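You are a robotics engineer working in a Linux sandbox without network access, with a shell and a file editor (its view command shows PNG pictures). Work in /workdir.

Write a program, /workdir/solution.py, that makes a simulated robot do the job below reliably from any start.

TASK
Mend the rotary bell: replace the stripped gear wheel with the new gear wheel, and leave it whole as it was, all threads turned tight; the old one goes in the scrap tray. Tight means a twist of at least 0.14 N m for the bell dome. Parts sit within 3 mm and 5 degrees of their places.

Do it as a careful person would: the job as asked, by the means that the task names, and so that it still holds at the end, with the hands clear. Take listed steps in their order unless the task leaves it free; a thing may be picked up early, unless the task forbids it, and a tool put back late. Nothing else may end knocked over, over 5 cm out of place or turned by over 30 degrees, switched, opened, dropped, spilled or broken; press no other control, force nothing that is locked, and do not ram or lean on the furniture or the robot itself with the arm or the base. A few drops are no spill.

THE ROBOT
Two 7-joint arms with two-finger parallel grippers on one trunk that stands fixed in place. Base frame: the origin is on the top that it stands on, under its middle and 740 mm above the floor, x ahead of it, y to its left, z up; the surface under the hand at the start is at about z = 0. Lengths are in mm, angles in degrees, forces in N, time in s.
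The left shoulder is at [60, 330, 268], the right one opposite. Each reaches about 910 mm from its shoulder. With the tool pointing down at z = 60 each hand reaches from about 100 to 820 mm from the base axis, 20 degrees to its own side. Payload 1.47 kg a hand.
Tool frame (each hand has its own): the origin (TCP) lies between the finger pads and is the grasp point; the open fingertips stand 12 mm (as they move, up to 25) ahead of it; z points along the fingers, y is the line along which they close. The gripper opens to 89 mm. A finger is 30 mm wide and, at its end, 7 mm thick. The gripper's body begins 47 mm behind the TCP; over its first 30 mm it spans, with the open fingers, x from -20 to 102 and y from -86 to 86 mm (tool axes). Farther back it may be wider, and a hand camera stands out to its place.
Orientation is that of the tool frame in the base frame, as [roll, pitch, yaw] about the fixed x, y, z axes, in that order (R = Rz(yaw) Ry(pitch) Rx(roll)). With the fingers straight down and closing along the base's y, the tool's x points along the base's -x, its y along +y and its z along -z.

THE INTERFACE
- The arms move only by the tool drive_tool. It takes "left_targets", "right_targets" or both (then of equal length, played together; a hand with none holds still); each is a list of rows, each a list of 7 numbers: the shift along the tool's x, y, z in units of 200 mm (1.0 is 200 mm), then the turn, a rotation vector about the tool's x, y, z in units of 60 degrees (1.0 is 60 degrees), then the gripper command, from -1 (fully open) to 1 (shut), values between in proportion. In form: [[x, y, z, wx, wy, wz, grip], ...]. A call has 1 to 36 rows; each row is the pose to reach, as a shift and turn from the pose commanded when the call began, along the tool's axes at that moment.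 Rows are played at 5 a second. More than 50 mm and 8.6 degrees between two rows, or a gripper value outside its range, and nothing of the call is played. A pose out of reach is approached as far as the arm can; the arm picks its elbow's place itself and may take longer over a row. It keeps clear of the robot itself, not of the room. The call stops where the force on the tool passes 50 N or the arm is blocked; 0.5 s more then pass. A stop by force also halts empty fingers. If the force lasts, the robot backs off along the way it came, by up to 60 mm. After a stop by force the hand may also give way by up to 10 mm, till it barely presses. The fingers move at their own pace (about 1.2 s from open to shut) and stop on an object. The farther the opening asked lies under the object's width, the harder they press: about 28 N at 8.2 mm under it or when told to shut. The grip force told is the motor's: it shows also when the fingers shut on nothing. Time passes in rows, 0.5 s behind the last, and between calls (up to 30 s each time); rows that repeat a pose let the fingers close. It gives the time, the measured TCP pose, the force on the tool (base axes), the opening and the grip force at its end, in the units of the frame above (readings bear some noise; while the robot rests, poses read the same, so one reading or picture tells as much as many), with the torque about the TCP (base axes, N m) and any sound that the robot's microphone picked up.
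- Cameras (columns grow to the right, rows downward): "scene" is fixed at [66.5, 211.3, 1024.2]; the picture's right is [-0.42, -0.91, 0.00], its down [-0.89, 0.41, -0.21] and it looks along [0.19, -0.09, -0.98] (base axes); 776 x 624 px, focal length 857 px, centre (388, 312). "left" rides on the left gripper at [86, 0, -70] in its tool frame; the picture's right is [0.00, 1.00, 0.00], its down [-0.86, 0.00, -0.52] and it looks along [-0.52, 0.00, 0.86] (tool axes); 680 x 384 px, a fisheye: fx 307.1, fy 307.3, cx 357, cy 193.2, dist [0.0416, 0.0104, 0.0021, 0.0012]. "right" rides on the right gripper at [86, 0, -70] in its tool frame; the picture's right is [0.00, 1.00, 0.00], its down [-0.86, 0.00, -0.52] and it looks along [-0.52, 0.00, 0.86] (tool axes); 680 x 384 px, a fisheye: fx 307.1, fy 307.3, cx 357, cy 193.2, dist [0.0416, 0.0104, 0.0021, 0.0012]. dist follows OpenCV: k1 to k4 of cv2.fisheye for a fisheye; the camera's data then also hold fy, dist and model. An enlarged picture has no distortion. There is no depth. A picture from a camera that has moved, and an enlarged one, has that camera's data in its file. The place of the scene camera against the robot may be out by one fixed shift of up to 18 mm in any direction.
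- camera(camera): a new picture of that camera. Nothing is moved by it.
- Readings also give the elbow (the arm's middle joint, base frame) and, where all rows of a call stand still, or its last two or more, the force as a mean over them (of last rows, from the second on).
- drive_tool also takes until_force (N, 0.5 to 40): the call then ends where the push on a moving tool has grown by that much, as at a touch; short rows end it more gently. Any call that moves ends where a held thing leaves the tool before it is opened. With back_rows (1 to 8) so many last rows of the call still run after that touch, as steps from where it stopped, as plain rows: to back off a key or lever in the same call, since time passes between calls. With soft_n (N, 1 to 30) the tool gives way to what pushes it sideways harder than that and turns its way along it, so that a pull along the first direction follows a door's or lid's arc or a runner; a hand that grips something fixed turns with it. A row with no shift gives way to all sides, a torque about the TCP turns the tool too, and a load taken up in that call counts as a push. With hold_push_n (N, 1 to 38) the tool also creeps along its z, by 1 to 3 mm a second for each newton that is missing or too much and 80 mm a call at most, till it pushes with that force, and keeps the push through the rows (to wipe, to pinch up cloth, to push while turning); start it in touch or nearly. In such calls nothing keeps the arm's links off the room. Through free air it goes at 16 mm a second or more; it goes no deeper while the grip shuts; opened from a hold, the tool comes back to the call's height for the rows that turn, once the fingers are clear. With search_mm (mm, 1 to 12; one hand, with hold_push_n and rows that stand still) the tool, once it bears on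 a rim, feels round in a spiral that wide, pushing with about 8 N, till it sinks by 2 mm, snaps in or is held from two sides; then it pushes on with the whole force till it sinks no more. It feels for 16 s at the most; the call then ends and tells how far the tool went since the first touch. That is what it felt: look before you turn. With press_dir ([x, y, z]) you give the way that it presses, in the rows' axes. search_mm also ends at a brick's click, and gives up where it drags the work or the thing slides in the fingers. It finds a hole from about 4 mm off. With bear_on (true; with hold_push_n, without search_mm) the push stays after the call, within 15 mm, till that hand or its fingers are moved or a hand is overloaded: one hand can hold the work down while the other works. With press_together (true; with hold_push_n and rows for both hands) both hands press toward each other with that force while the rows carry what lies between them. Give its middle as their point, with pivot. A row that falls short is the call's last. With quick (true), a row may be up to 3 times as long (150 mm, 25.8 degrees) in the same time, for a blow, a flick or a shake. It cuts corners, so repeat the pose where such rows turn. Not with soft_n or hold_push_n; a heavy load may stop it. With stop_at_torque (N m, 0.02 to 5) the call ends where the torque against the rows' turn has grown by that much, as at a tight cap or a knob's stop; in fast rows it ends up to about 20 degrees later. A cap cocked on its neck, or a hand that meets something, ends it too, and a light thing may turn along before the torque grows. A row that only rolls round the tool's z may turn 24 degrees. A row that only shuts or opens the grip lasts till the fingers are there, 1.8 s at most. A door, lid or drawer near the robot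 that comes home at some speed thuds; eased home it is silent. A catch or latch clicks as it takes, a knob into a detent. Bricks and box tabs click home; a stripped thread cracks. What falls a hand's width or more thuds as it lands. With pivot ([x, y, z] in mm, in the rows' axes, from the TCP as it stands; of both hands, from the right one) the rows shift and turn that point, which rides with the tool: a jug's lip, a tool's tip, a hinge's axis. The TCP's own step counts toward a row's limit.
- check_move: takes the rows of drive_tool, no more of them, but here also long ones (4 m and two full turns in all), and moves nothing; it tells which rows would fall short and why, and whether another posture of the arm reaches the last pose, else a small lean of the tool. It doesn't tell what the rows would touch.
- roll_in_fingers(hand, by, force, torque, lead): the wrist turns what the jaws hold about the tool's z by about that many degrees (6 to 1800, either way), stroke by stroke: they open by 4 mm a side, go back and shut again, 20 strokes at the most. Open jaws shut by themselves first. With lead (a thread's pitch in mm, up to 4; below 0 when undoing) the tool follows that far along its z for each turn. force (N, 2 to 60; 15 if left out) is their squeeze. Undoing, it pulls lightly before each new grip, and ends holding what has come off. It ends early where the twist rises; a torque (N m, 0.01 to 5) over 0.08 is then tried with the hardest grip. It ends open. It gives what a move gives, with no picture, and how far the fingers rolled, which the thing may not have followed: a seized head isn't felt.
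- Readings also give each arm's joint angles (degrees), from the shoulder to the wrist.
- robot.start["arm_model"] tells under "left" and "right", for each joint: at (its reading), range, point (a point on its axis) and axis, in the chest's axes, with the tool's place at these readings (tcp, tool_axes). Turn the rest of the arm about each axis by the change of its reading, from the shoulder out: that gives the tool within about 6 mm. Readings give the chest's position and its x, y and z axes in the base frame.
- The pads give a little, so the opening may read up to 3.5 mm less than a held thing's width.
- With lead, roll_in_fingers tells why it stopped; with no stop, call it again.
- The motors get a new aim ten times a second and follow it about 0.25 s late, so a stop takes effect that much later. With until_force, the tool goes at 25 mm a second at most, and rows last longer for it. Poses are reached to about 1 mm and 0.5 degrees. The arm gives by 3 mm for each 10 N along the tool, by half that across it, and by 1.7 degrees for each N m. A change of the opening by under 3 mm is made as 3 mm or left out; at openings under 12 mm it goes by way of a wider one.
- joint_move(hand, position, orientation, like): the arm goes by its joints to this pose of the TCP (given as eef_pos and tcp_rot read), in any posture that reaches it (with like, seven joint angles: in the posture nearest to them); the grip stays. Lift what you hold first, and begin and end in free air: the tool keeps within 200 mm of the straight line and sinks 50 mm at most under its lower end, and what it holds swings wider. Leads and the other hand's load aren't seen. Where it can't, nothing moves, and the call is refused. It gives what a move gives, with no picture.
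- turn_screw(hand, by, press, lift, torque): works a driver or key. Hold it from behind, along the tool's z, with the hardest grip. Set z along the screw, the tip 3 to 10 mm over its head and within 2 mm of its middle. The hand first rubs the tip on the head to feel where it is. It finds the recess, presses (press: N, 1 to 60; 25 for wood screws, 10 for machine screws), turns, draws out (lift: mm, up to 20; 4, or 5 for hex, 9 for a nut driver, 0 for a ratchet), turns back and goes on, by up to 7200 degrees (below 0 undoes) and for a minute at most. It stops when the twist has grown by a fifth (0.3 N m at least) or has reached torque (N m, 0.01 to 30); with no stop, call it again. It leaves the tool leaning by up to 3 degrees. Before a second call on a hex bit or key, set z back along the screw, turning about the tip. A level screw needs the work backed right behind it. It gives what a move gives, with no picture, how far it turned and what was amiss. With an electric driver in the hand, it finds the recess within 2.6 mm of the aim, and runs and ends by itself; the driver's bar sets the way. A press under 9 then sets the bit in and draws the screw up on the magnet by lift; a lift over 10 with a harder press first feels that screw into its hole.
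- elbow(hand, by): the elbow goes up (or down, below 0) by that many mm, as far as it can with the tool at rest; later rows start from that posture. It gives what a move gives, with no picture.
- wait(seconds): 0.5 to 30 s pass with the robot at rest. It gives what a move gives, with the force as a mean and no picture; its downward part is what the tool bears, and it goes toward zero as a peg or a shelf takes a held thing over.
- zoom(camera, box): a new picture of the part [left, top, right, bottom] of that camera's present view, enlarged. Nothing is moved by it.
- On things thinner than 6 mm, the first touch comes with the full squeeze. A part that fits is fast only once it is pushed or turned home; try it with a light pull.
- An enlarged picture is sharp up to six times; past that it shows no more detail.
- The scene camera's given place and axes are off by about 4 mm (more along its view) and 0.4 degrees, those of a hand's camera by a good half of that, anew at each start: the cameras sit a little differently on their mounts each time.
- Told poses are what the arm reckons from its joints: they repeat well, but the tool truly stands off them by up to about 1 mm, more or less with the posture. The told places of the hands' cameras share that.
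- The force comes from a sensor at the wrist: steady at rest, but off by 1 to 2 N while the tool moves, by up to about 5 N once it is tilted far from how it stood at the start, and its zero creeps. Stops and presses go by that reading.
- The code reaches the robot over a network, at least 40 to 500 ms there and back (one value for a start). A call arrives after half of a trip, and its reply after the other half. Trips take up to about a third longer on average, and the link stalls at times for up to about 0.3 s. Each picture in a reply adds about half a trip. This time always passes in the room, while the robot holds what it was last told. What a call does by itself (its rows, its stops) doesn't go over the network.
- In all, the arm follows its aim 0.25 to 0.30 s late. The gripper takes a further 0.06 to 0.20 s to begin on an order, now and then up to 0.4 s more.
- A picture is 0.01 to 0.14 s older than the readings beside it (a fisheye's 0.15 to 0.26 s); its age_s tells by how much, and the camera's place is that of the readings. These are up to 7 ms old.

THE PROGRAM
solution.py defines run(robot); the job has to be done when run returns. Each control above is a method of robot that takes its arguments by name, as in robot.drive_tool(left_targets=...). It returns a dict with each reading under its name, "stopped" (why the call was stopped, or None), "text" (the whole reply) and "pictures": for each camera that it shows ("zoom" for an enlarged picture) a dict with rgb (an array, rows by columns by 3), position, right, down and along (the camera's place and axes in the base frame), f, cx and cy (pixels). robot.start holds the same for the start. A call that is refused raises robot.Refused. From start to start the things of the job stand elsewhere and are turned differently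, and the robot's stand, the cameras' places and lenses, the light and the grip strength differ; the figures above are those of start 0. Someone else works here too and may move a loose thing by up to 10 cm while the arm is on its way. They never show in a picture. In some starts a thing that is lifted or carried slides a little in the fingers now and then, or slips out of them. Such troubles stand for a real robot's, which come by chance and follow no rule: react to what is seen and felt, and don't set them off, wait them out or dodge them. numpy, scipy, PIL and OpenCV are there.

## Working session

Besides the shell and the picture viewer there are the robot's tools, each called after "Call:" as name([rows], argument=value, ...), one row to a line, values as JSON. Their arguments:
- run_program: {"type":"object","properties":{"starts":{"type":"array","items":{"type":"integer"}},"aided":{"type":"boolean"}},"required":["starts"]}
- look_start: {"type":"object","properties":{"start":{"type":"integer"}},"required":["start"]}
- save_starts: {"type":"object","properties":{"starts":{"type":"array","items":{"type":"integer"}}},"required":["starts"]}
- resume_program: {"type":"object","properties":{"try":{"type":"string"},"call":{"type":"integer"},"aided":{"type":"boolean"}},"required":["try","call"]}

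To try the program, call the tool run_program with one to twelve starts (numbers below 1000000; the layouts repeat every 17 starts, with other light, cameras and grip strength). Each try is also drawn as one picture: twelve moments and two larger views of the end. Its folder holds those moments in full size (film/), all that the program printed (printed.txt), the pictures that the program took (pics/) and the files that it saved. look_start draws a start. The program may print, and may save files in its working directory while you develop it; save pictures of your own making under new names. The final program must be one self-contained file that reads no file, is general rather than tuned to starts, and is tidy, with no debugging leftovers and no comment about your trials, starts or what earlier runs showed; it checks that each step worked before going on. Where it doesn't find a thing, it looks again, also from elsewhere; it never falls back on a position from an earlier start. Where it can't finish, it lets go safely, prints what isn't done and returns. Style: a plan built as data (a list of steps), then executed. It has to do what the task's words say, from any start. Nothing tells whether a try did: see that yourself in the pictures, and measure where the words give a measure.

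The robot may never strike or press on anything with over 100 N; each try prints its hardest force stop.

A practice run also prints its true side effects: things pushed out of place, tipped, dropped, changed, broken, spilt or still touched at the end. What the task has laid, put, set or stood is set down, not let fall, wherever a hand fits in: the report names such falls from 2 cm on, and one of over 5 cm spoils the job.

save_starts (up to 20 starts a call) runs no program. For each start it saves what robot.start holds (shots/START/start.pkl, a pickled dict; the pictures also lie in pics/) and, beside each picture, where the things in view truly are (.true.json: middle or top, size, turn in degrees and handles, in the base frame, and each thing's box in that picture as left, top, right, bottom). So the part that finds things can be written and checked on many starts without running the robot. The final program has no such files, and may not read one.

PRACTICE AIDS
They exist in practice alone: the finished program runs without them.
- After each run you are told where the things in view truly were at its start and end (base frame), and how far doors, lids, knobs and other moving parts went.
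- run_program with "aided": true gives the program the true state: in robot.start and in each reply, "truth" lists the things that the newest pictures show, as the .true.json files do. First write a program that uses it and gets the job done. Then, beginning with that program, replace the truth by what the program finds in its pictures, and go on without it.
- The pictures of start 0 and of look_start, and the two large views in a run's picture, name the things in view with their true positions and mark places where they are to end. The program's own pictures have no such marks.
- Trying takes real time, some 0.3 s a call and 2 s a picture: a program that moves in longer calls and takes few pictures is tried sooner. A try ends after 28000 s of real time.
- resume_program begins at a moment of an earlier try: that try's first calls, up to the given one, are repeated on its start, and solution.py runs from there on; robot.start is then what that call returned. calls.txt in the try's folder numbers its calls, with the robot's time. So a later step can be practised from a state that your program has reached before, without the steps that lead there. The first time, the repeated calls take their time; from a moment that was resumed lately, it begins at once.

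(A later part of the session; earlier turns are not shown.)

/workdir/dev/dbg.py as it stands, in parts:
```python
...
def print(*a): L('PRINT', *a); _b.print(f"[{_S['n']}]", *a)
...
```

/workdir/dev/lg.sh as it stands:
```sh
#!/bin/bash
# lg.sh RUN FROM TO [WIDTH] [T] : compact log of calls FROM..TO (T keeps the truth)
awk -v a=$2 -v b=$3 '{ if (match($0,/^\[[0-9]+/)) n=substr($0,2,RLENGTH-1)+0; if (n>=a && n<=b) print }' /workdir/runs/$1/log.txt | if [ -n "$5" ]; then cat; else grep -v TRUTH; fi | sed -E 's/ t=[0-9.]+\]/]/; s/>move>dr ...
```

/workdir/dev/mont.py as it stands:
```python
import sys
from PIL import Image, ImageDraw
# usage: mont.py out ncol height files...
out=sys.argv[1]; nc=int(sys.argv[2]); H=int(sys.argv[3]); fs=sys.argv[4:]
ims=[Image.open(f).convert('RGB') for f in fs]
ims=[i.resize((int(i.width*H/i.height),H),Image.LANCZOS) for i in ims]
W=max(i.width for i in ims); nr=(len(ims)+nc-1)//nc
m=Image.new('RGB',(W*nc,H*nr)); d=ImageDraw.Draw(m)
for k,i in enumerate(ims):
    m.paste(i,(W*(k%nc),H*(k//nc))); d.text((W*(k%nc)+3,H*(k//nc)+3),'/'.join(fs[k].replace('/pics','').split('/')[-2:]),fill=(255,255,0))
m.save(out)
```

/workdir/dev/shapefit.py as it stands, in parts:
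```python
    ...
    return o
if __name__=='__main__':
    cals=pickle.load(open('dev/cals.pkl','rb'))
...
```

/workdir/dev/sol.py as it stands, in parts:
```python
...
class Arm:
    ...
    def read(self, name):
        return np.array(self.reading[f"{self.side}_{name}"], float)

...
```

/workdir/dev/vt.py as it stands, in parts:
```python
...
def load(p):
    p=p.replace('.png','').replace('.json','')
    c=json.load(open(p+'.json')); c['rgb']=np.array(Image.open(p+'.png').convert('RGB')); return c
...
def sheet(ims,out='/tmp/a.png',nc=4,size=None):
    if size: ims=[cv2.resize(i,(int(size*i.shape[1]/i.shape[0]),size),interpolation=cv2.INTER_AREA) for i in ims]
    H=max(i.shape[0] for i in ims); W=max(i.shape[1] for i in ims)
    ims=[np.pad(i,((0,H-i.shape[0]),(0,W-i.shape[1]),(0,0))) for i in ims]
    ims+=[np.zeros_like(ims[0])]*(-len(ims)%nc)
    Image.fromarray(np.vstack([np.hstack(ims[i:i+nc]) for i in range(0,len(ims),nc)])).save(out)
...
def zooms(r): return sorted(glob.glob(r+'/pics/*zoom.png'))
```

```bash
cd /workdir; python3 dev/mont.py /tmp/a.png 2 480 runs/024_start16/fit_009_001.jpg runs/024_start16/fit_010_002.jpg; ls runs/024_start16/pics | head -20; for r in 4 7 10 11; do echo == $r; dev/lg.sh 024_start$r 0 70 200 | grep -E 'unscrew|PRINT' ; done
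```

```text
000_left.json
000_left.png
000_right.json
000_right.png
000_scene.json
000_scene.png
001_left.json
001_left.png
009_left.json
009_left.png
010_zoom.json
010_zoom.png
012_zoom.json
012_zoom.png
013_zoom.json
013_zoom.png
015_left.json
015_left.png
016_zoom.json
016_zoom.png
== 4
[31] ===== unscrew the dome and set it aside
[43] pick_up>unscrew_dome>swing 4 pos [318.7, 20.1, 84.0] yaw -159.9 F [-0.3, 0.0, -0.2] Tz 0.02 op 74.9 0.1 
[44] pick_up>unscrew_dome>mv 2 pos [318.7, 20.1, 85.2] yaw -159.7 F [-0.5, 0.0, -0.1] Tz 0.01 op 74.9 0.1 
[45] pick_up>unscrew_dome>grip 1 pos [318.6, 20.5, 85.2] yaw -159.7 F [-0.4, -0.1, 0.6] Tz 0.01 op 58.1 25.3 
[46] pick_up>unscrew_dome>screw 18 pos [318.4, 20.2, 85.7] yaw 80.3 F [0.2, -1.3, -6.4] Tz 0.02 op 58.1 25.7 
[47] pick_up>unscrew_dome>drive 2 pos [318.4, 20.2, 85.7] yaw 80.3 F [-1.0, 0.5, -0.1] Tz 0.04 op 58.1 25.3 
[48] pick_up>unscrew_dome>grip 1 pos [318.4, 20.2, 85.7] yaw 80.3 F [-0.3, -0.4, -0.3] Tz 0.01 op 75.2 0.1 
[49] pick_up>unscrew_dome>swing 9 pos [318.3, 20.2, 85.3] yaw -90.2 F [-0.7, -0.3, -0.2] Tz 0.02 op 75.2 0.2 
[50] pick_up>unscrew_dome>swing 4 pos [318.4, 20.3, 85.2] yaw -159.9 F [-0.5, -0.4, -0.2] Tz 0.01 op 75.2 0.1 
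[51] pick_up>unscrew_dome>mv 2 pos [318.5, 20.3, 85.2] yaw -159.8 F [-0.6, -0.2, -0.2] Tz 0.01 op 75.2 0.1 
[52] pick_up>unscrew_dome>grip 1 pos [318.4, 20.4, 85.3] yaw -159.8 F [-0.6, -0.1, 0.1] Tz 0.02 op 57.7 24.8 
[53] pick_up>unscrew_dome>screw 18 pos [318.6, 20.3, 85.9] yaw 80.0 F [0.6, -1.5, -6.4] Tz 0.0 op 57.7 24.6 
[54] pick_up>unscrew_dome>drive 2 pos [318.6, 20.3, 85.9] yaw 80.0 F [-0.4, -0.3, -0.4] Tz 0.02 op 57.7 24.7 
[55] pick_up>unscrew_dome>grip 1 pos [318.3, 20.3, 86.7] yaw 80.0 F [-0.2, -0.3, -0.5] Tz 0.01 op 74.9 0.1 
[56] pick_up>unscrew_dome>swing 9 pos [318.4, 20.2, 86.4] yaw -90.2 F [-0.8, -0.1, -0.2] Tz 0.0 op 74.9 0.1 
[57] pick_up>unscrew_dome>swing 4 pos [318.3, 20.2, 86.2] yaw -160.1 F [-0.6, 0.0, -0.3] Tz 0.0 op 74.9 0.0 
[58] pick_up>unscrew_dome>mv 2 pos [318.2, 20.2, 86.2] yaw -159.9 F [-0.6, 0.1, -0.2] Tz 0.01 op 74.9 0.0 
[59] pick_up>unscrew_dome>grip 1 pos [318.2, 20.1, 86.3] yaw -160.0 F [-0.9, 0.2, 0.1] Tz 0.0 op 57.0 23.4 
[60] pick_up>unscrew_dome>screw 18 pos [318.3, 20.4, 87.0] yaw 80.3 F [-0.7, -0.2, -3.9] Tz 0.04 op 57.0 23.7 
[61] pick_up>unscrew_dome>drive 2 pos [318.3, 20.4, 87.0] yaw 80.3 F [-0.6, 0.4, -0.8] Tz 0.04 op 57.0 23.3 
[62] pick_up>unscrew_dome>grip 1 pos [318.3, 20.4, 87.0] yaw 80.2 F [-0.3, -0.2, -0.4] Tz 0.02 op 75.2 0.0 
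[63] pick_up>unscrew_dome>swing 9 pos [318.6, 20.4, 86.3] yaw -90.0 F [-0.2, -0.5, -0.3] Tz 0.01 op 75.2 0.1 
[64] pick_up>unscrew_dome>swing 4 pos [318.8, 20.6, 86.5] yaw -159.9 F [-0.3, -0.3, 0.1] Tz 0.01 op 75.2 0.1 
[65] pick_up>unscrew_dome>mv 2 pos [318.5, 19.7, 86.7] yaw -159.9 F [-0.6, -0.2, -0.2] Tz 0.01 op 75.2 0.0 
[66] pick_up>unscrew_dome>grip 1 pos [318.4, 20.2, 86.7] yaw -159.9 F [-1.2, 2.0, 0.4] Tz 0.02 op 58.1 24.8 
[67] pick_up>unscrew_dome>screw 18 pos [318.5, 20.4, 87.4] yaw 80.0 F [-0.2, -1.2, -6.5] Tz 0.04 op 58.1 24.2 
[68] pick_up>unscrew_dome>drive 2 pos [318.5, 20.4, 87.4] yaw 80.0 F [-1.6, 0.5, -0.3] Tz 0.04 op 58.1 25.1 
[69] pick_up>unscrew_dome>grip 1 pos [318.5, 20.4, 87.4] yaw 80.0 F [-0.3, -0.4, -0.2] Tz 0.01 op 75.2 0.2 
[70] pick_up>unscrew_dome>swing 9 pos [318.3, 20.0, 87.9] yaw -90.2 F [-0.5, -0.2, -0.1] Tz 0.01 op 75.2 0.0 
== 7
[32] ===== unscrew the dome and set it aside
[42] pick_up>unscrew_dome>swing 4 pos [318.8, 19.4, 84.7] yaw -160.1 F [0.3, 0.1, -0.1] Tz 0.01 op 74.8 0.0 
[43] pick_up>unscrew_dome>mv 2 pos [318.8, 19.4, 84.7] yaw -159.9 F [0.0, 0.0, 0.0] Tz 0.01 op 74.8 0.2 
[44] pick_up>unscrew_dome>grip 1 pos [317.6, 19.8, 84.9] yaw -159.9 F [-2.6, -0.1, 0.3] Tz 0.03 op 58.0 25.4 
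[45] pick_up>unscrew_dome>screw 18 pos [318.4, 20.5, 85.7] yaw 80.1 F [0.3, 2.0, -6.3] Tz 0.04 op 58.0 25.7 
[46] pick_up>unscrew_dome>drive 2 pos [318.4, 20.5, 85.7] yaw 80.0 F [0.3, 0.4, -4.7] Tz 0.04 op 58.0 24.6 
[47] pick_up>unscrew_dome>grip 1 pos [318.1, 20.9, 84.2] yaw 80.0 F [0.1, 0.1, 0.2] Tz 0.01 op 75.2 0.1 
[48] pick_up>unscrew_dome>swing 9 pos [318.2, 20.8, 86.5] yaw -89.9 F [0.2, 0.1, 0.5] Tz 0.01 op 75.2 0.0 
[49] pick_up>unscrew_dome>swing 4 pos [318.0, 20.6, 86.0] yaw -160.0 F [0.0, -0.1, 0.2] Tz 0.0 op 75.2 0.0 
[50] pick_up>unscrew_dome>mv 2 pos [318.0, 20.6, 86.2] yaw -159.8 F [-0.1, -0.3, 0.2] Tz 0.01 op 75.2 0.1 
[51] pick_up>unscrew_dome>grip 1 pos [318.5, 19.9, 86.1] yaw -159.8 F [-0.8, 0.6, 2.7] Tz 0.02 op 57.5 24.6 
[52] pick_up>unscrew_dome>screw 18 pos [318.2, 19.9, 87.1] yaw 79.9 F [-2.3, 0.9, -2.8] Tz -0.01 op 57.5 24.7 
[53] pick_up>unscrew_dome>drive 2 pos [318.2, 19.7, 87.1] yaw 80.0 F [-1.3, 1.3, -0.6] Tz 0.05 op 57.5 24.5 
[54] pick_up>unscrew_dome>grip 1 pos [318.2, 19.7, 87.0] yaw 79.9 F [0.0, 0.0, 0.2] Tz 0.01 op 74.8 0.1 
[55] pick_up>unscrew_dome>swing 9 pos [318.2, 19.4, 86.7] yaw -89.9 F [0.0, 0.0, 0.4] Tz 0.02 op 74.8 0.1 
[56] pick_up>unscrew_dome>swing 4 pos [318.1, 19.4, 86.8] yaw -160.0 F [-0.1, 0.0, 0.2] Tz 0.01 op 74.8 0.1 
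[57] pick_up>unscrew_dome>mv 2 pos [319.3, 20.5, 85.5] yaw -160.0 F [-0.2, 0.1, 0.0] Tz 0.01 op 74.8 0.1 
[58] pick_up>unscrew_dome>grip 1 pos [319.4, 20.3, 85.8] yaw -160.0 F [0.3, -0.5, 0.5] Tz 0.0 op 57.2 24.3 
[59] pick_up>unscrew_dome>screw 18 pos [318.0, 19.1, 86.2] yaw 80.3 F [-2.9, -0.3, -5.5] Tz -0.02 op 57.2 23.2 
[60] pick_up>unscrew_dome>drive 2 pos [318.0, 19.1, 86.2] yaw 80.3 F [-2.7, 1.3, 0.2] Tz 0.03 op 57.2 23.3 
[61] pick_up>unscrew_dome>grip 1 pos [318.0, 19.1, 86.1] yaw 79.8 F [-0.1, 0.0, 0.2] Tz 0.01 op 75.2 0.1 
[62] pick_up>unscrew_dome>swing 9 pos [317.7, 19.0, 86.7] yaw -90.2 F [0.2, 0.0, 0.2] Tz 0.01 op 75.2 0.1 
[63] pick_up>unscrew_dome>swing 4 pos [317.6, 19.2, 86.2] yaw -160.1 F [-0.1, -0.1, 0.0] Tz 0.01 op 75.2 0.0 
[64] pick_up>unscrew_dome>mv 2 pos [319.0, 19.7, 86.5] yaw -159.9 F [0.1, 0.1, 0.4] Tz 0.02 op 75.2 0.0 
[65] pick_up>unscrew_dome>grip 1 pos [318.8, 20.1, 86.5] yaw -159.9 F [-0.5, 1.7, 1.0] Tz 0.02 op 58.0 24.1 
[66] pick_up>unscrew_dome>screw 18 pos [318.2, 19.6, 87.1] yaw 80.2 F [1.4, -1.2, -6.1] Tz 0.04 op 58.0 24.9 
[67] pick_up>unscrew_dome>drive 2 pos [318.2, 19.6, 87.1] yaw 80.1 F [-0.6, 0.6, 0.2] Tz 0.04 op 58.0 24.1 
[68] pick_up>unscrew_dome>grip 1 pos [318.3, 19.5, 87.0] yaw 80.1 F [0.1, 0.0, -0.1] Tz 0.01 op 75.2 0.0 
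[69] pick_up>unscrew_dome>swing 9 pos [318.1, 19.1, 86.8] yaw -90.2 F [0.0, 0.0, 0.1] Tz 0.01 op 75.2 0.1 
[70] pick_up>unscrew_dome>swing 4 pos [318.1, 19.4, 86.5] yaw -160.0 F [-0.1, 0.1, 0.1] Tz 0.02 op 75.2 0.1 
== 10
[37] ===== unscrew the dome and set it aside
[46] pick_up>unscrew_dome>swing 4 pos [268.9, 118.8, 84.7] yaw -160.3 F [0.0, -0.1, 0.6] Tz -0.01 op 74.8 0.1 
[47] pick_up>unscrew_dome>mv 2 pos [268.8, 118.9, 84.6] yaw -160.0 F [0.1, 0.0, 0.4] Tz -0.02 op 74.8 0.1 
[48] pick_up>unscrew_dome>grip 1 pos [268.6, 119.5, 84.8] yaw -160.0 F [-0.8, 2.1, 1.0] Tz -0.01 op 58.0 25.5 
[49] pick_up>unscrew_dome>screw 18 pos [268.8, 119.6, 85.5] yaw 80.6 F [4.3, 2.2, -5.7] Tz -0.03 op 58.0 25.5 
[50] pick_up>unscrew_dome>drive 2 pos [268.8, 119.6, 85.5] yaw 80.6 F [2.4, 1.0, 0.0] Tz 0.02 op 58.0 26.4 
[51] pick_up>unscrew_dome>grip 1 pos [268.5, 119.2, 85.7] yaw 80.1 F [-0.1, 0.0, 0.0] Tz 0.0 op 75.1 0.2 
[52] pick_up>unscrew_dome>swing 9 pos [268.3, 119.2, 85.8] yaw -90.0 F [-0.1, 0.0, 0.3] Tz 0.0 op 75.1 0.0 
[53] pick_up>unscrew_dome>swing 4 pos [268.1, 118.9, 86.1] yaw -160.2 F [-0.2, -0.3, 0.3] Tz -0.01 op 75.1 0.1 
[54] pick_up>unscrew_dome>mv 2 pos [268.6, 119.0, 85.2] yaw -159.9 F [0.1, -0.1, 0.3] Tz -0.01 op 75.1 0.1 
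[55] pick_up>unscrew_dome>grip 1 pos [268.5, 119.4, 85.4] yaw -159.9 F [-0.2, 1.0, 1.0] Tz 0.0 op 57.6 24.9 
[56] pick_up>unscrew_dome>screw 18 pos [268.7, 120.0, 86.1] yaw 80.7 F [2.2, 2.5, -5.1] Tz -0.03 op 57.6 24.3 
[57] pick_up>unscrew_dome>drive 2 pos [268.8, 120.0, 86.1] yaw 80.4 F [-0.2, 0.6, 0.4] Tz 0.02 op 57.6 24.5 
[58] pick_up>unscrew_dome>grip 1 pos [268.8, 120.0, 86.1] yaw 80.3 F [0.3, -0.3, 0.2] Tz -0.01 op 74.8 0.1 
[59] pick_up>unscrew_dome>swing 9 pos [268.5, 120.8, 86.3] yaw -89.9 F [-0.4, -0.1, 0.7] Tz -0.01 op 74.8 0.1 
[60] pick_up>unscrew_dome>swing 4 pos [269.0, 120.8, 86.4] yaw -159.8 F [-0.2, -0.3, 0.3] Tz 0.0 op 74.8 0.1 
[61] pick_up>unscrew_dome>mv 2 pos [268.8, 118.3, 86.0] yaw -159.7 F [-0.1, 0.3, 0.6] Tz -0.01 op 74.8 0.1 
[62] pick_up>unscrew_dome>grip 1 pos [268.3, 119.4, 85.8] yaw -159.7 F [-1.4, 2.2, 0.9] Tz 0.0 op 56.9 23.3 
[63] pick_up>unscrew_dome>screw 18 pos [268.8, 120.2, 86.5] yaw 80.5 F [3.9, 2.1, -6.3] Tz -0.02 op 56.9 23.2 
[64] pick_up>unscrew_dome>drive 2 pos [268.8, 120.2, 86.5] yaw 80.2 F [0.1, 0.2, 0.1] Tz 0.02 op 56.9 23.2 
[65] pick_up>unscrew_dome>grip 1 pos [268.9, 120.2, 86.4] yaw 80.2 F [-0.1, -0.3, 0.5] Tz 0.0 op 75.1 0.0 
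[66] pick_up>unscrew_dome>swing 9 pos [268.5, 120.5, 86.1] yaw -90.0 F [0.1, -0.3, 0.6] Tz -0.01 op 75.1 0.0 
[67] pick_up>unscrew_dome>swing 4 pos [268.4, 120.2, 85.9] yaw -160.2 F [-0.1, -0.3, 0.2] Tz 0.0 op 75.1 0.1 
[68] pick_up>unscrew_dome>mv 2 pos [268.8, 119.1, 86.1] yaw -160.0 F [0.2, -0.3, 0.5] Tz 0.0 op 75.1 0.0 
[69] pick_up>unscrew_dome>grip 1 pos [268.6, 119.5, 86.1] yaw -160.0 F [-0.6, 1.8, 1.1] Tz -0.01 op 58.0 24.3 
[70] pick_up>unscrew_dome>screw 18 pos [268.7, 119.7, 87.0] yaw 80.2 F [2.0, 2.8, -5.0] Tz -0.03 op 58.0 24.4 
== 11
[24] ===== unscrew the dome and set it aside
[36] pick_up>unscrew_dome>swing 4 pos [316.8, -29.1, 84.7] yaw -160.1 F [0.1, 0.1, 0.2] Tz 0.01 op 74.8 0.0 
[37] pick_up>unscrew_dome>mv 2 pos [317.1, -29.4, 84.4] yaw -160.0 F [0.1, 0.1, 0.3] Tz 0.0 op 74.8 0.1 
[38] pick_up>unscrew_dome>grip 1 pos [317.4, -29.9, 84.7] yaw -160.0 F [0.5, -1.0, 0.8] Tz 0.0 op 58.0 25.5 
[39] pick_up>unscrew_dome>screw 18 pos [317.8, -29.4, 85.2] yaw 80.0 F [1.8, 1.4, -4.4] Tz 0.02 op 58.0 25.6 
[40] pick_up>unscrew_dome>drive 2 pos [317.8, -29.4, 85.2] yaw 80.0 F [0.1, 1.4, 0.2] Tz 0.03 op 58.0 25.2 
[41] pick_up>unscrew_dome>grip 1 pos [317.8, -29.4, 85.2] yaw 80.0 F [0.1, 0.3, 0.3] Tz 0.0 op 75.2 0.1 
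[42] pick_up>unscrew_dome>swing 9 pos [317.7, -29.9, 84.9] yaw -90.3 F [0.2, 0.2, -0.1] Tz 0.01 op 75.2 0.1 
[43] pick_up>unscrew_dome>swing 4 pos [317.6, -29.6, 85.4] yaw -159.8 F [0.0, 0.2, 0.3] Tz 0.01 op 75.2 0.1 
[44] pick_up>unscrew_dome>mv 2 pos [317.3, -29.7, 85.4] yaw -159.8 F [0.1, 0.6, 0.0] Tz 0.0 op 75.2 0.1 
[45] pick_up>unscrew_dome>grip 1 pos [317.5, -29.9, 85.6] yaw -159.8 F [0.3, -0.6, 0.6] Tz 0.01 op 57.6 25.0 
[46] pick_up>unscrew_dome>screw 18 pos [317.9, -29.6, 86.1] yaw 80.2 F [3.8, -1.8, -4.0] Tz -0.01 op 57.6 24.8 
[47] pick_up>unscrew_dome>drive 2 pos [318.0, -29.6, 86.1] yaw 80.1 F [0.4, -0.2, 0.2] Tz 0.03 op 57.6 24.4 
[48] pick_up>unscrew_dome>grip 1 pos [318.0, -29.6, 86.1] yaw 80.1 F [0.0, 0.4, 0.3] Tz 0.01 op 74.8 0.0 
[49] pick_up>unscrew_dome>swing 9 pos [317.6, -29.9, 85.9] yaw -90.0 F [0.2, 0.1, 0.5] Tz 0.0 op 74.8 0.1 
[50] pick_up>unscrew_dome>swing 4 pos [318.0, -29.6, 85.8] yaw -159.9 F [0.0, 0.3, 0.5] Tz 0.0 op 74.8 0.0 
[51] pick_up>unscrew_dome>mv 2 pos [318.1, -29.5, 85.7] yaw -159.9 F [0.0, 0.3, 0.2] Tz 0.01 op 74.8 0.0 
[52] pick_up>unscrew_dome>grip 1 pos [317.2, -30.1, 86.2] yaw -159.9 F [1.0, -1.4, 1.0] Tz 0.0 op 57.2 23.8 
[53] pick_up>unscrew_dome>screw 18 pos [317.8, -29.3, 87.0] yaw 80.0 F [4.6, 0.2, -3.4] Tz -0.01 op 56.8 23.9 
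[54] pick_up>unscrew_dome>drive 2 pos [317.8, -29.3, 87.0] yaw 80.0 F [1.5, 2.3, 1.3] Tz 0.03 op 56.8 23.5 
[55] pick_up>unscrew_dome>grip 1 pos [317.3, -29.4, 86.8] yaw 80.0 F [0.1, 0.1, 0.3] Tz 0.0 op 75.2 0.1 
[56] pick_up>unscrew_dome>swing 9 pos [317.6, -29.1, 86.9] yaw -90.0 F [0.1, -0.1, 0.4] Tz 0.01 op 75.2 0.1 
[57] pick_up>unscrew_dome>swing 4 pos [317.5, -29.5, 86.9] yaw -160.2 F [0.3, 0.1, 0.4] Tz 0.0 op 75.2 0.0 
[58] pick_up>unscrew_dome>mv 2 pos [317.3, -29.4, 87.1] yaw -159.9 F [0.0, 0.3, 0.4] Tz 0.01 op 75.2 0.1 
[59] pick_up>unscrew_dome>grip 1 pos [317.5, -29.8, 86.2] yaw -159.9 F [1.7, -1.8, 0.4] Tz 0.0 op 58.0 24.0 
[60] pick_up>unscrew_dome>screw 18 pos [317.9, -29.5, 86.7] yaw 80.1 F [3.1, -1.3, -2.4] Tz -0.02 op 58.0 24.0 
[61] pick_up>unscrew_dome>drive 2 pos [317.9, -29.5, 86.7] yaw 80.1 F [0.1, -0.1, 0.5] Tz 0.03 op 58.0 23.9 
[62] pick_up>unscrew_dome>grip 1 pos [317.9, -29.5, 86.7] yaw 80.1 F [0.2, 0.2, 0.4] Tz 0.0 op 75.2 0.1 
[63] pick_up>unscrew_dome>swing 9 pos [317.3, -30.0, 86.5] yaw -89.9 F [-0.1, 0.1, 0.6] Tz 0.01 op 75.2 0.1 
[64] pick_up>unscrew_dome>swing 4 pos [317.7, -29.3, 86.6] yaw -160.1 F [0.5, -0.1, 0.3] Tz 0.0 op 75.2 0.0 
[65] pick_up>unscrew_dome>mv 2 pos [317.5, -29.5, 86.4] yaw -159.9 F [-0.1, 0.0, 0.6] Tz 0.0 op 75.2 0.1 
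[66] pick_up>unscrew_dome>grip 1 pos [317.7, -29.8, 86.6] yaw -159.9 F [0.4, -0.8, 1.2] Tz 0.0 op 57.6 24.0 
[67] pick_up>unscrew_dome>screw 18 pos [317.0, -31.0, 89.1] yaw 80.0 F [2.6, -0.7, -0.2] Tz 0.0 op 57.6 24.4 
[68] pick_up>unscrew_dome>drive 5 {uf 4} pos [316.8, -30.0, 94.8] yaw 80.0 F [0.0, 0.1, -0.1] Tz 0.01 op 57.6 23.9 
```

View /tmp/a.png

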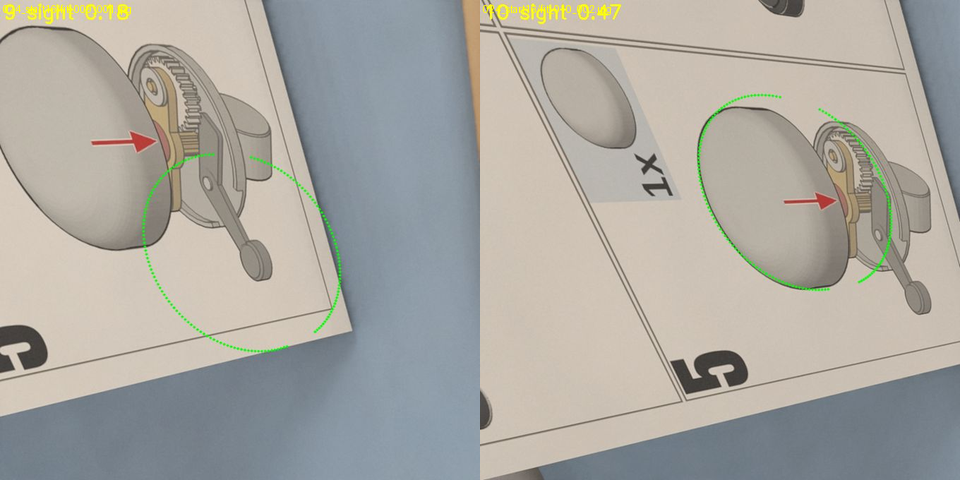

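```bash
cd /workdir; grep -h DROP runs/024_*/printed.txt | cut -c1-170; cat > dev/t_drops.py <<'E'
from vt import *
import pickle,re
def drops():
    out=[]
    for r in sorted(glob.glob('/workdir/runs/024_start*')):
        pk=sorted(glob.glob(r+'/drop_*.pkl'))
        if not pk: continue
        calls=open(r+'/calls.txt').read().split('\n')
        zc=[int(l.split()[0].strip(':.')) for l in calls if ' zoom' in l or 'zoom(' in l]
        zs=zooms(r); assert len(zc)==len(zs),(len(zc),len(zs))
        for p in pk:
            d=pickle.load(open(p,'rb')); d['pic']=zs[zc.index(d['n'])]; d['run']=r; out.append(d)
    return out
if __name__=='__main__':
    D=drops(); ims=[]
    for i,d in enumerate(D):
        t=d['truth']
        if t['tilt']>5:
            im=load(d['pic'])['rgb']; im=np.clip((im/255)**0.7*255,0,255).astype(np.uint8).copy()
            h=im.shape[0]; im=im[h//6:-h//6,h//6:-h//6].copy(); im=cv2.resize(im,(300,300),interpolation=cv2.INTER_AREA)
            cv2.putText(im,f"{i} {t['name'][:12]} t{t['tilt']} z{t['centre'][2]}",(3,16),0,0.55,(255,255,0),2); ims.append(im)
    sheet(ims,nc=6); print(len(ims), D[0]['truth'])
E
head -5 runs/024_start7/calls.txt; cd dev; python3 t_drops.py
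```

```text
[122] DROP retaining collar [174. 133.  78.] -> [175. 132.  78.] ([174.0, 134.0, 4.0], -90.0, 0, [0.0, 8.0])
[148] DROP striker [276. 117. 142.] -> [333.  98. 142.] ([315.0, 143.0, 9.0], -57.0, 180, [0.0, 18.0])
[181] DROP stripped gear wheel [273. 126. 142.] -> [304. 177. 142.] ([331.0, 106.0, 9.0], 20.0, 90, [-4.0, 22.0])
[212] DROP new gear wheel [263. 114. 142.] -> [222.  70. 142.] ([224.0, 78.0, 6.0], 66.0, 180, [0.0, 11.0])
[245] DROP bell dome [289. 427. 107.] -> [231. 441. 107.] ([286.0, 491.0, 14.0], -145.0, 0, [0.0, 29.0])
[112] DROP retaining collar [238.  66. 110.] -> [202.  18. 110.] ([223.0, 47.0, 4.0], -90.0, 0, [0.0, 8.0])
[141] DROP striker [323. -36. 142.] -> [362. -81. 142.] ([396.0, -40.0, 11.0], -20.0, 76, [-2.0, 24.0])
[171] DROP stripped gear wheel [316. -22. 142.] -> [304.  37. 142.] ([441.0, 53.0, 7.0], 41.0, 48, [-6.0, 20.0])
[199] DROP new gear wheel [312. -24. 142.] -> [272.  21. 142.] ([207.0, 7.0, 6.0], -27.0, 180, [0.0, 11.0])
[233] DROP bell dome [291. 119. 105.] -> [290. 121. 105.] ([292.0, 120.0, 14.0], -101.0, 0, [0.0, 29.0])
[109] DROP retaining collar [326.  69. 142.] -> [384.  54. 142.] ([324.0, 52.0, 12.0], 90.0, 0, [8.0, 16.0])
[137] DROP striker [238. -22. 131.] -> [237. -23. 131.] ([220.0, -24.0, 8.0], -90.0, 90, [-3.0, 19.0])
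[173] DROP stripped gear wheel [419.  25. 122.] -> [418.  27. 122.] ([418.0, 24.0, 6.0], -91.0, 0, [0.0, 11.0])
[204] DROP new gear wheel [320.  79. 142.] -> [332. 138. 142.] ([228.0, 7.0, 6.0], -161.0, 180, [0.0, 11.0])
[235] DROP bell dome [323.  77. 142.] -> [364. 121. 142.] ([332.0, 71.0, 62.0], -90.0, 63, [29.0, 95.0])
[110] DROP retaining collar [321. 163. 142.] -> [347. 109. 142.] ([424.0, -62.0, 6.0], 174.0, 90, [-2.0, 13.0])
[138] DROP striker [374.  26. 102.] -> [434.  30. 102.] ([403.0, 34.0, 9.0], -103.0, 180, [0.0, 18.0])
[172] DROP stripped gear wheel [325. 169. 142.] -> [385. 161. 142.] ([358.0, 199.0, 7.0], -34.0, 48, [-6.0, 20.0])
[203] DROP new gear wheel [260. 317.  93.] -> [261. 316.  93.] ([207.0, 319.0, 7.0], 130.0, 48, [-6.0, 20.0])
[226] DROP bell dome [311. 166. 142.] -> [263. 130. 142.] ([329.0, 169.0, 63.0], -115.0, 59, [20.0, 105.0])
[114] DROP retaining collar [325.  23. 142.] -> [380.  46. 142.] ([412.0, 52.0, 4.0], -97.0, 0, [0.0, 8.0])
[140] DROP striker [315.  27. 142.] -> [299.  85. 142.] ([245.0, 155.0, 7.0], -72.0, 73, [-6.0, 20.0])
[174] DROP stripped gear wheel [321.  13. 142.] -> [346. -42. 142.] ([172.0, -20.0, 7.0], 19.0, 48, [-6.0, 20.0])
[205] DROP new gear wheel [310.  21. 142.] -> [250.  30. 142.] ([150.0, 43.0, 6.0], -88.0, 180, [0.0, 11.0])
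[125] DROP retaining collar [205. -41. 132.] -> [206. -42. 132.] None
[148] DROP striker [226. -49. 118.] -> [ 210. -107.  118.] None
[176] DROP stripped gear wheel [326.  20. 142.] -> [386.  21. 142.] None
[202] DROP new gear wheel [324.  14. 142.] -> [366. -29. 142.] None
[225] DROP bell dome [326.  17. 142.] -> [381.  -7. 142.] None
[117] DROP retaining collar [326.  21. 142.] -> [385.  33. 142.] ([327.0, 26.0, 59.0], 88.0, 0, [55.0, 63.0])
[143] DROP striker [249. 109.  81.] -> [211. 155.  81.] ([231.0, 132.0, 9.0], -90.0, 0, [0.0, 18.0])
[178] DROP stripped gear wheel [ 338. -154.   87.] -> [ 298. -110.   87.] ([365.0, -85.0, 11.0], -64.0, 129, [-3.0, 24.0])
[211] DROP new gear wheel [ 288. -157.  108.] -> [ 348. -155.  108.] ([377.0, -70.0, 6.0], 12.0, 0, [0.0, 11.0])
[239] DROP bell dome [326.  22. 142.] -> [385.  35. 142.] ([332.0, 20.0, 62.0], -91.0, 63, [29.0, 95.0])
1 0.2 s camera
2 1.8 s drive_tool
3 4.7 s drive_tool
4 6.0 s drive_tool
5 8.3 s drive_tool
36 {'name': 'retaining collar', 'centre': [174.0, 134.0, 4.0], 'size': [12.0, 12.0, 8.0], 'yaw': -90.0, 'tilt': 0, 'foot_top_z': [0.0, 8.0]}
```

View /tmp/a.png

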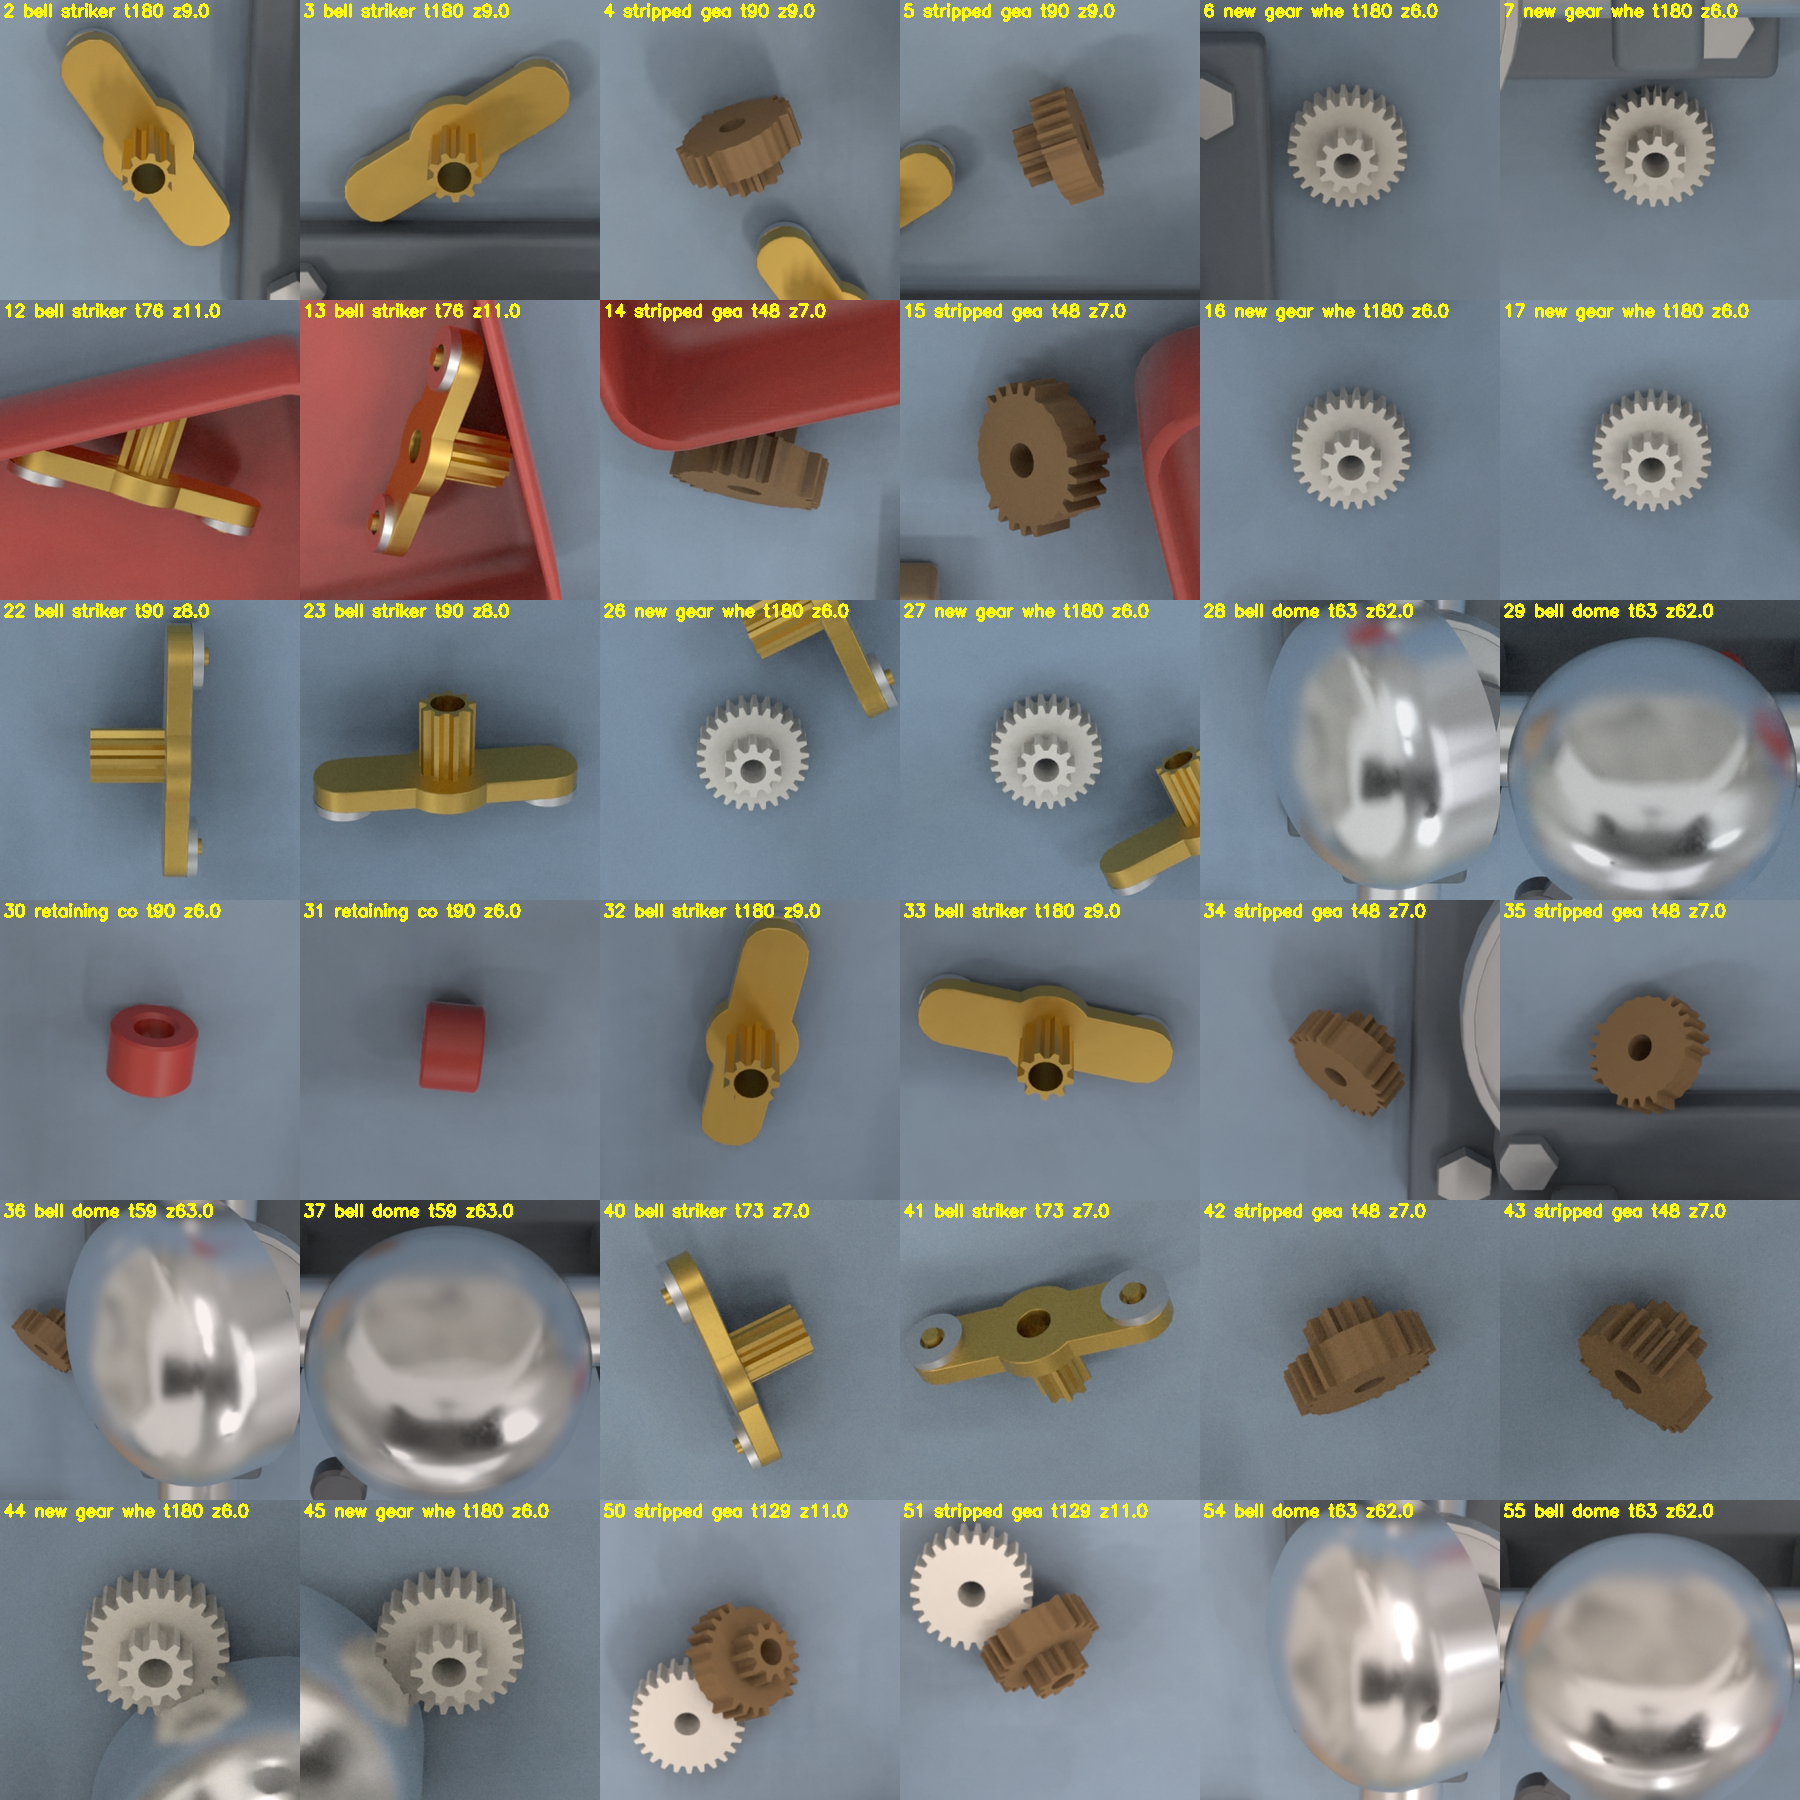

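```bash
cd /workdir/dev; cat > t_x.py <<'E'
from t_drops import *
D=drops(); ims=[]
for i,d in enumerate(D):
    t=d['truth']
    if 'collar' in t['name']:
        im=load(d['pic'])['rgb']; im=np.clip((im/255)**0.6*255,0,255).astype(np.uint8).copy()
        h=im.shape[0]; im=im[h//3:-h//3,h//3:-h//3].copy(); im=cv2.resize(im,(300,300),interpolation=cv2.INTER_CUBIC)
        cv2.putText(im,f"{i} y{t['yaw']} t{t['tilt']} z{t['centre'][2]}",(3,16),0,0.55,(255,255,0),2); ims.append(im)
sheet(ims,nc=6)
E
python3 t_x.py; ls ../runs/023_start8/film; ls ../pics ../shots | head -30
```

```text
00_0s.png
01_16s.png
02_33s.png
03_59s.png
04_139s.png
05_179s.png
06_210s.png
07_248s.png
08_291s.png
09_360s.png
10_424s.png
11_480s.png
../pics:

../shots:
0
1
10
11
12
13
14
15
16
2
3
4
5
6
7
8
9
```

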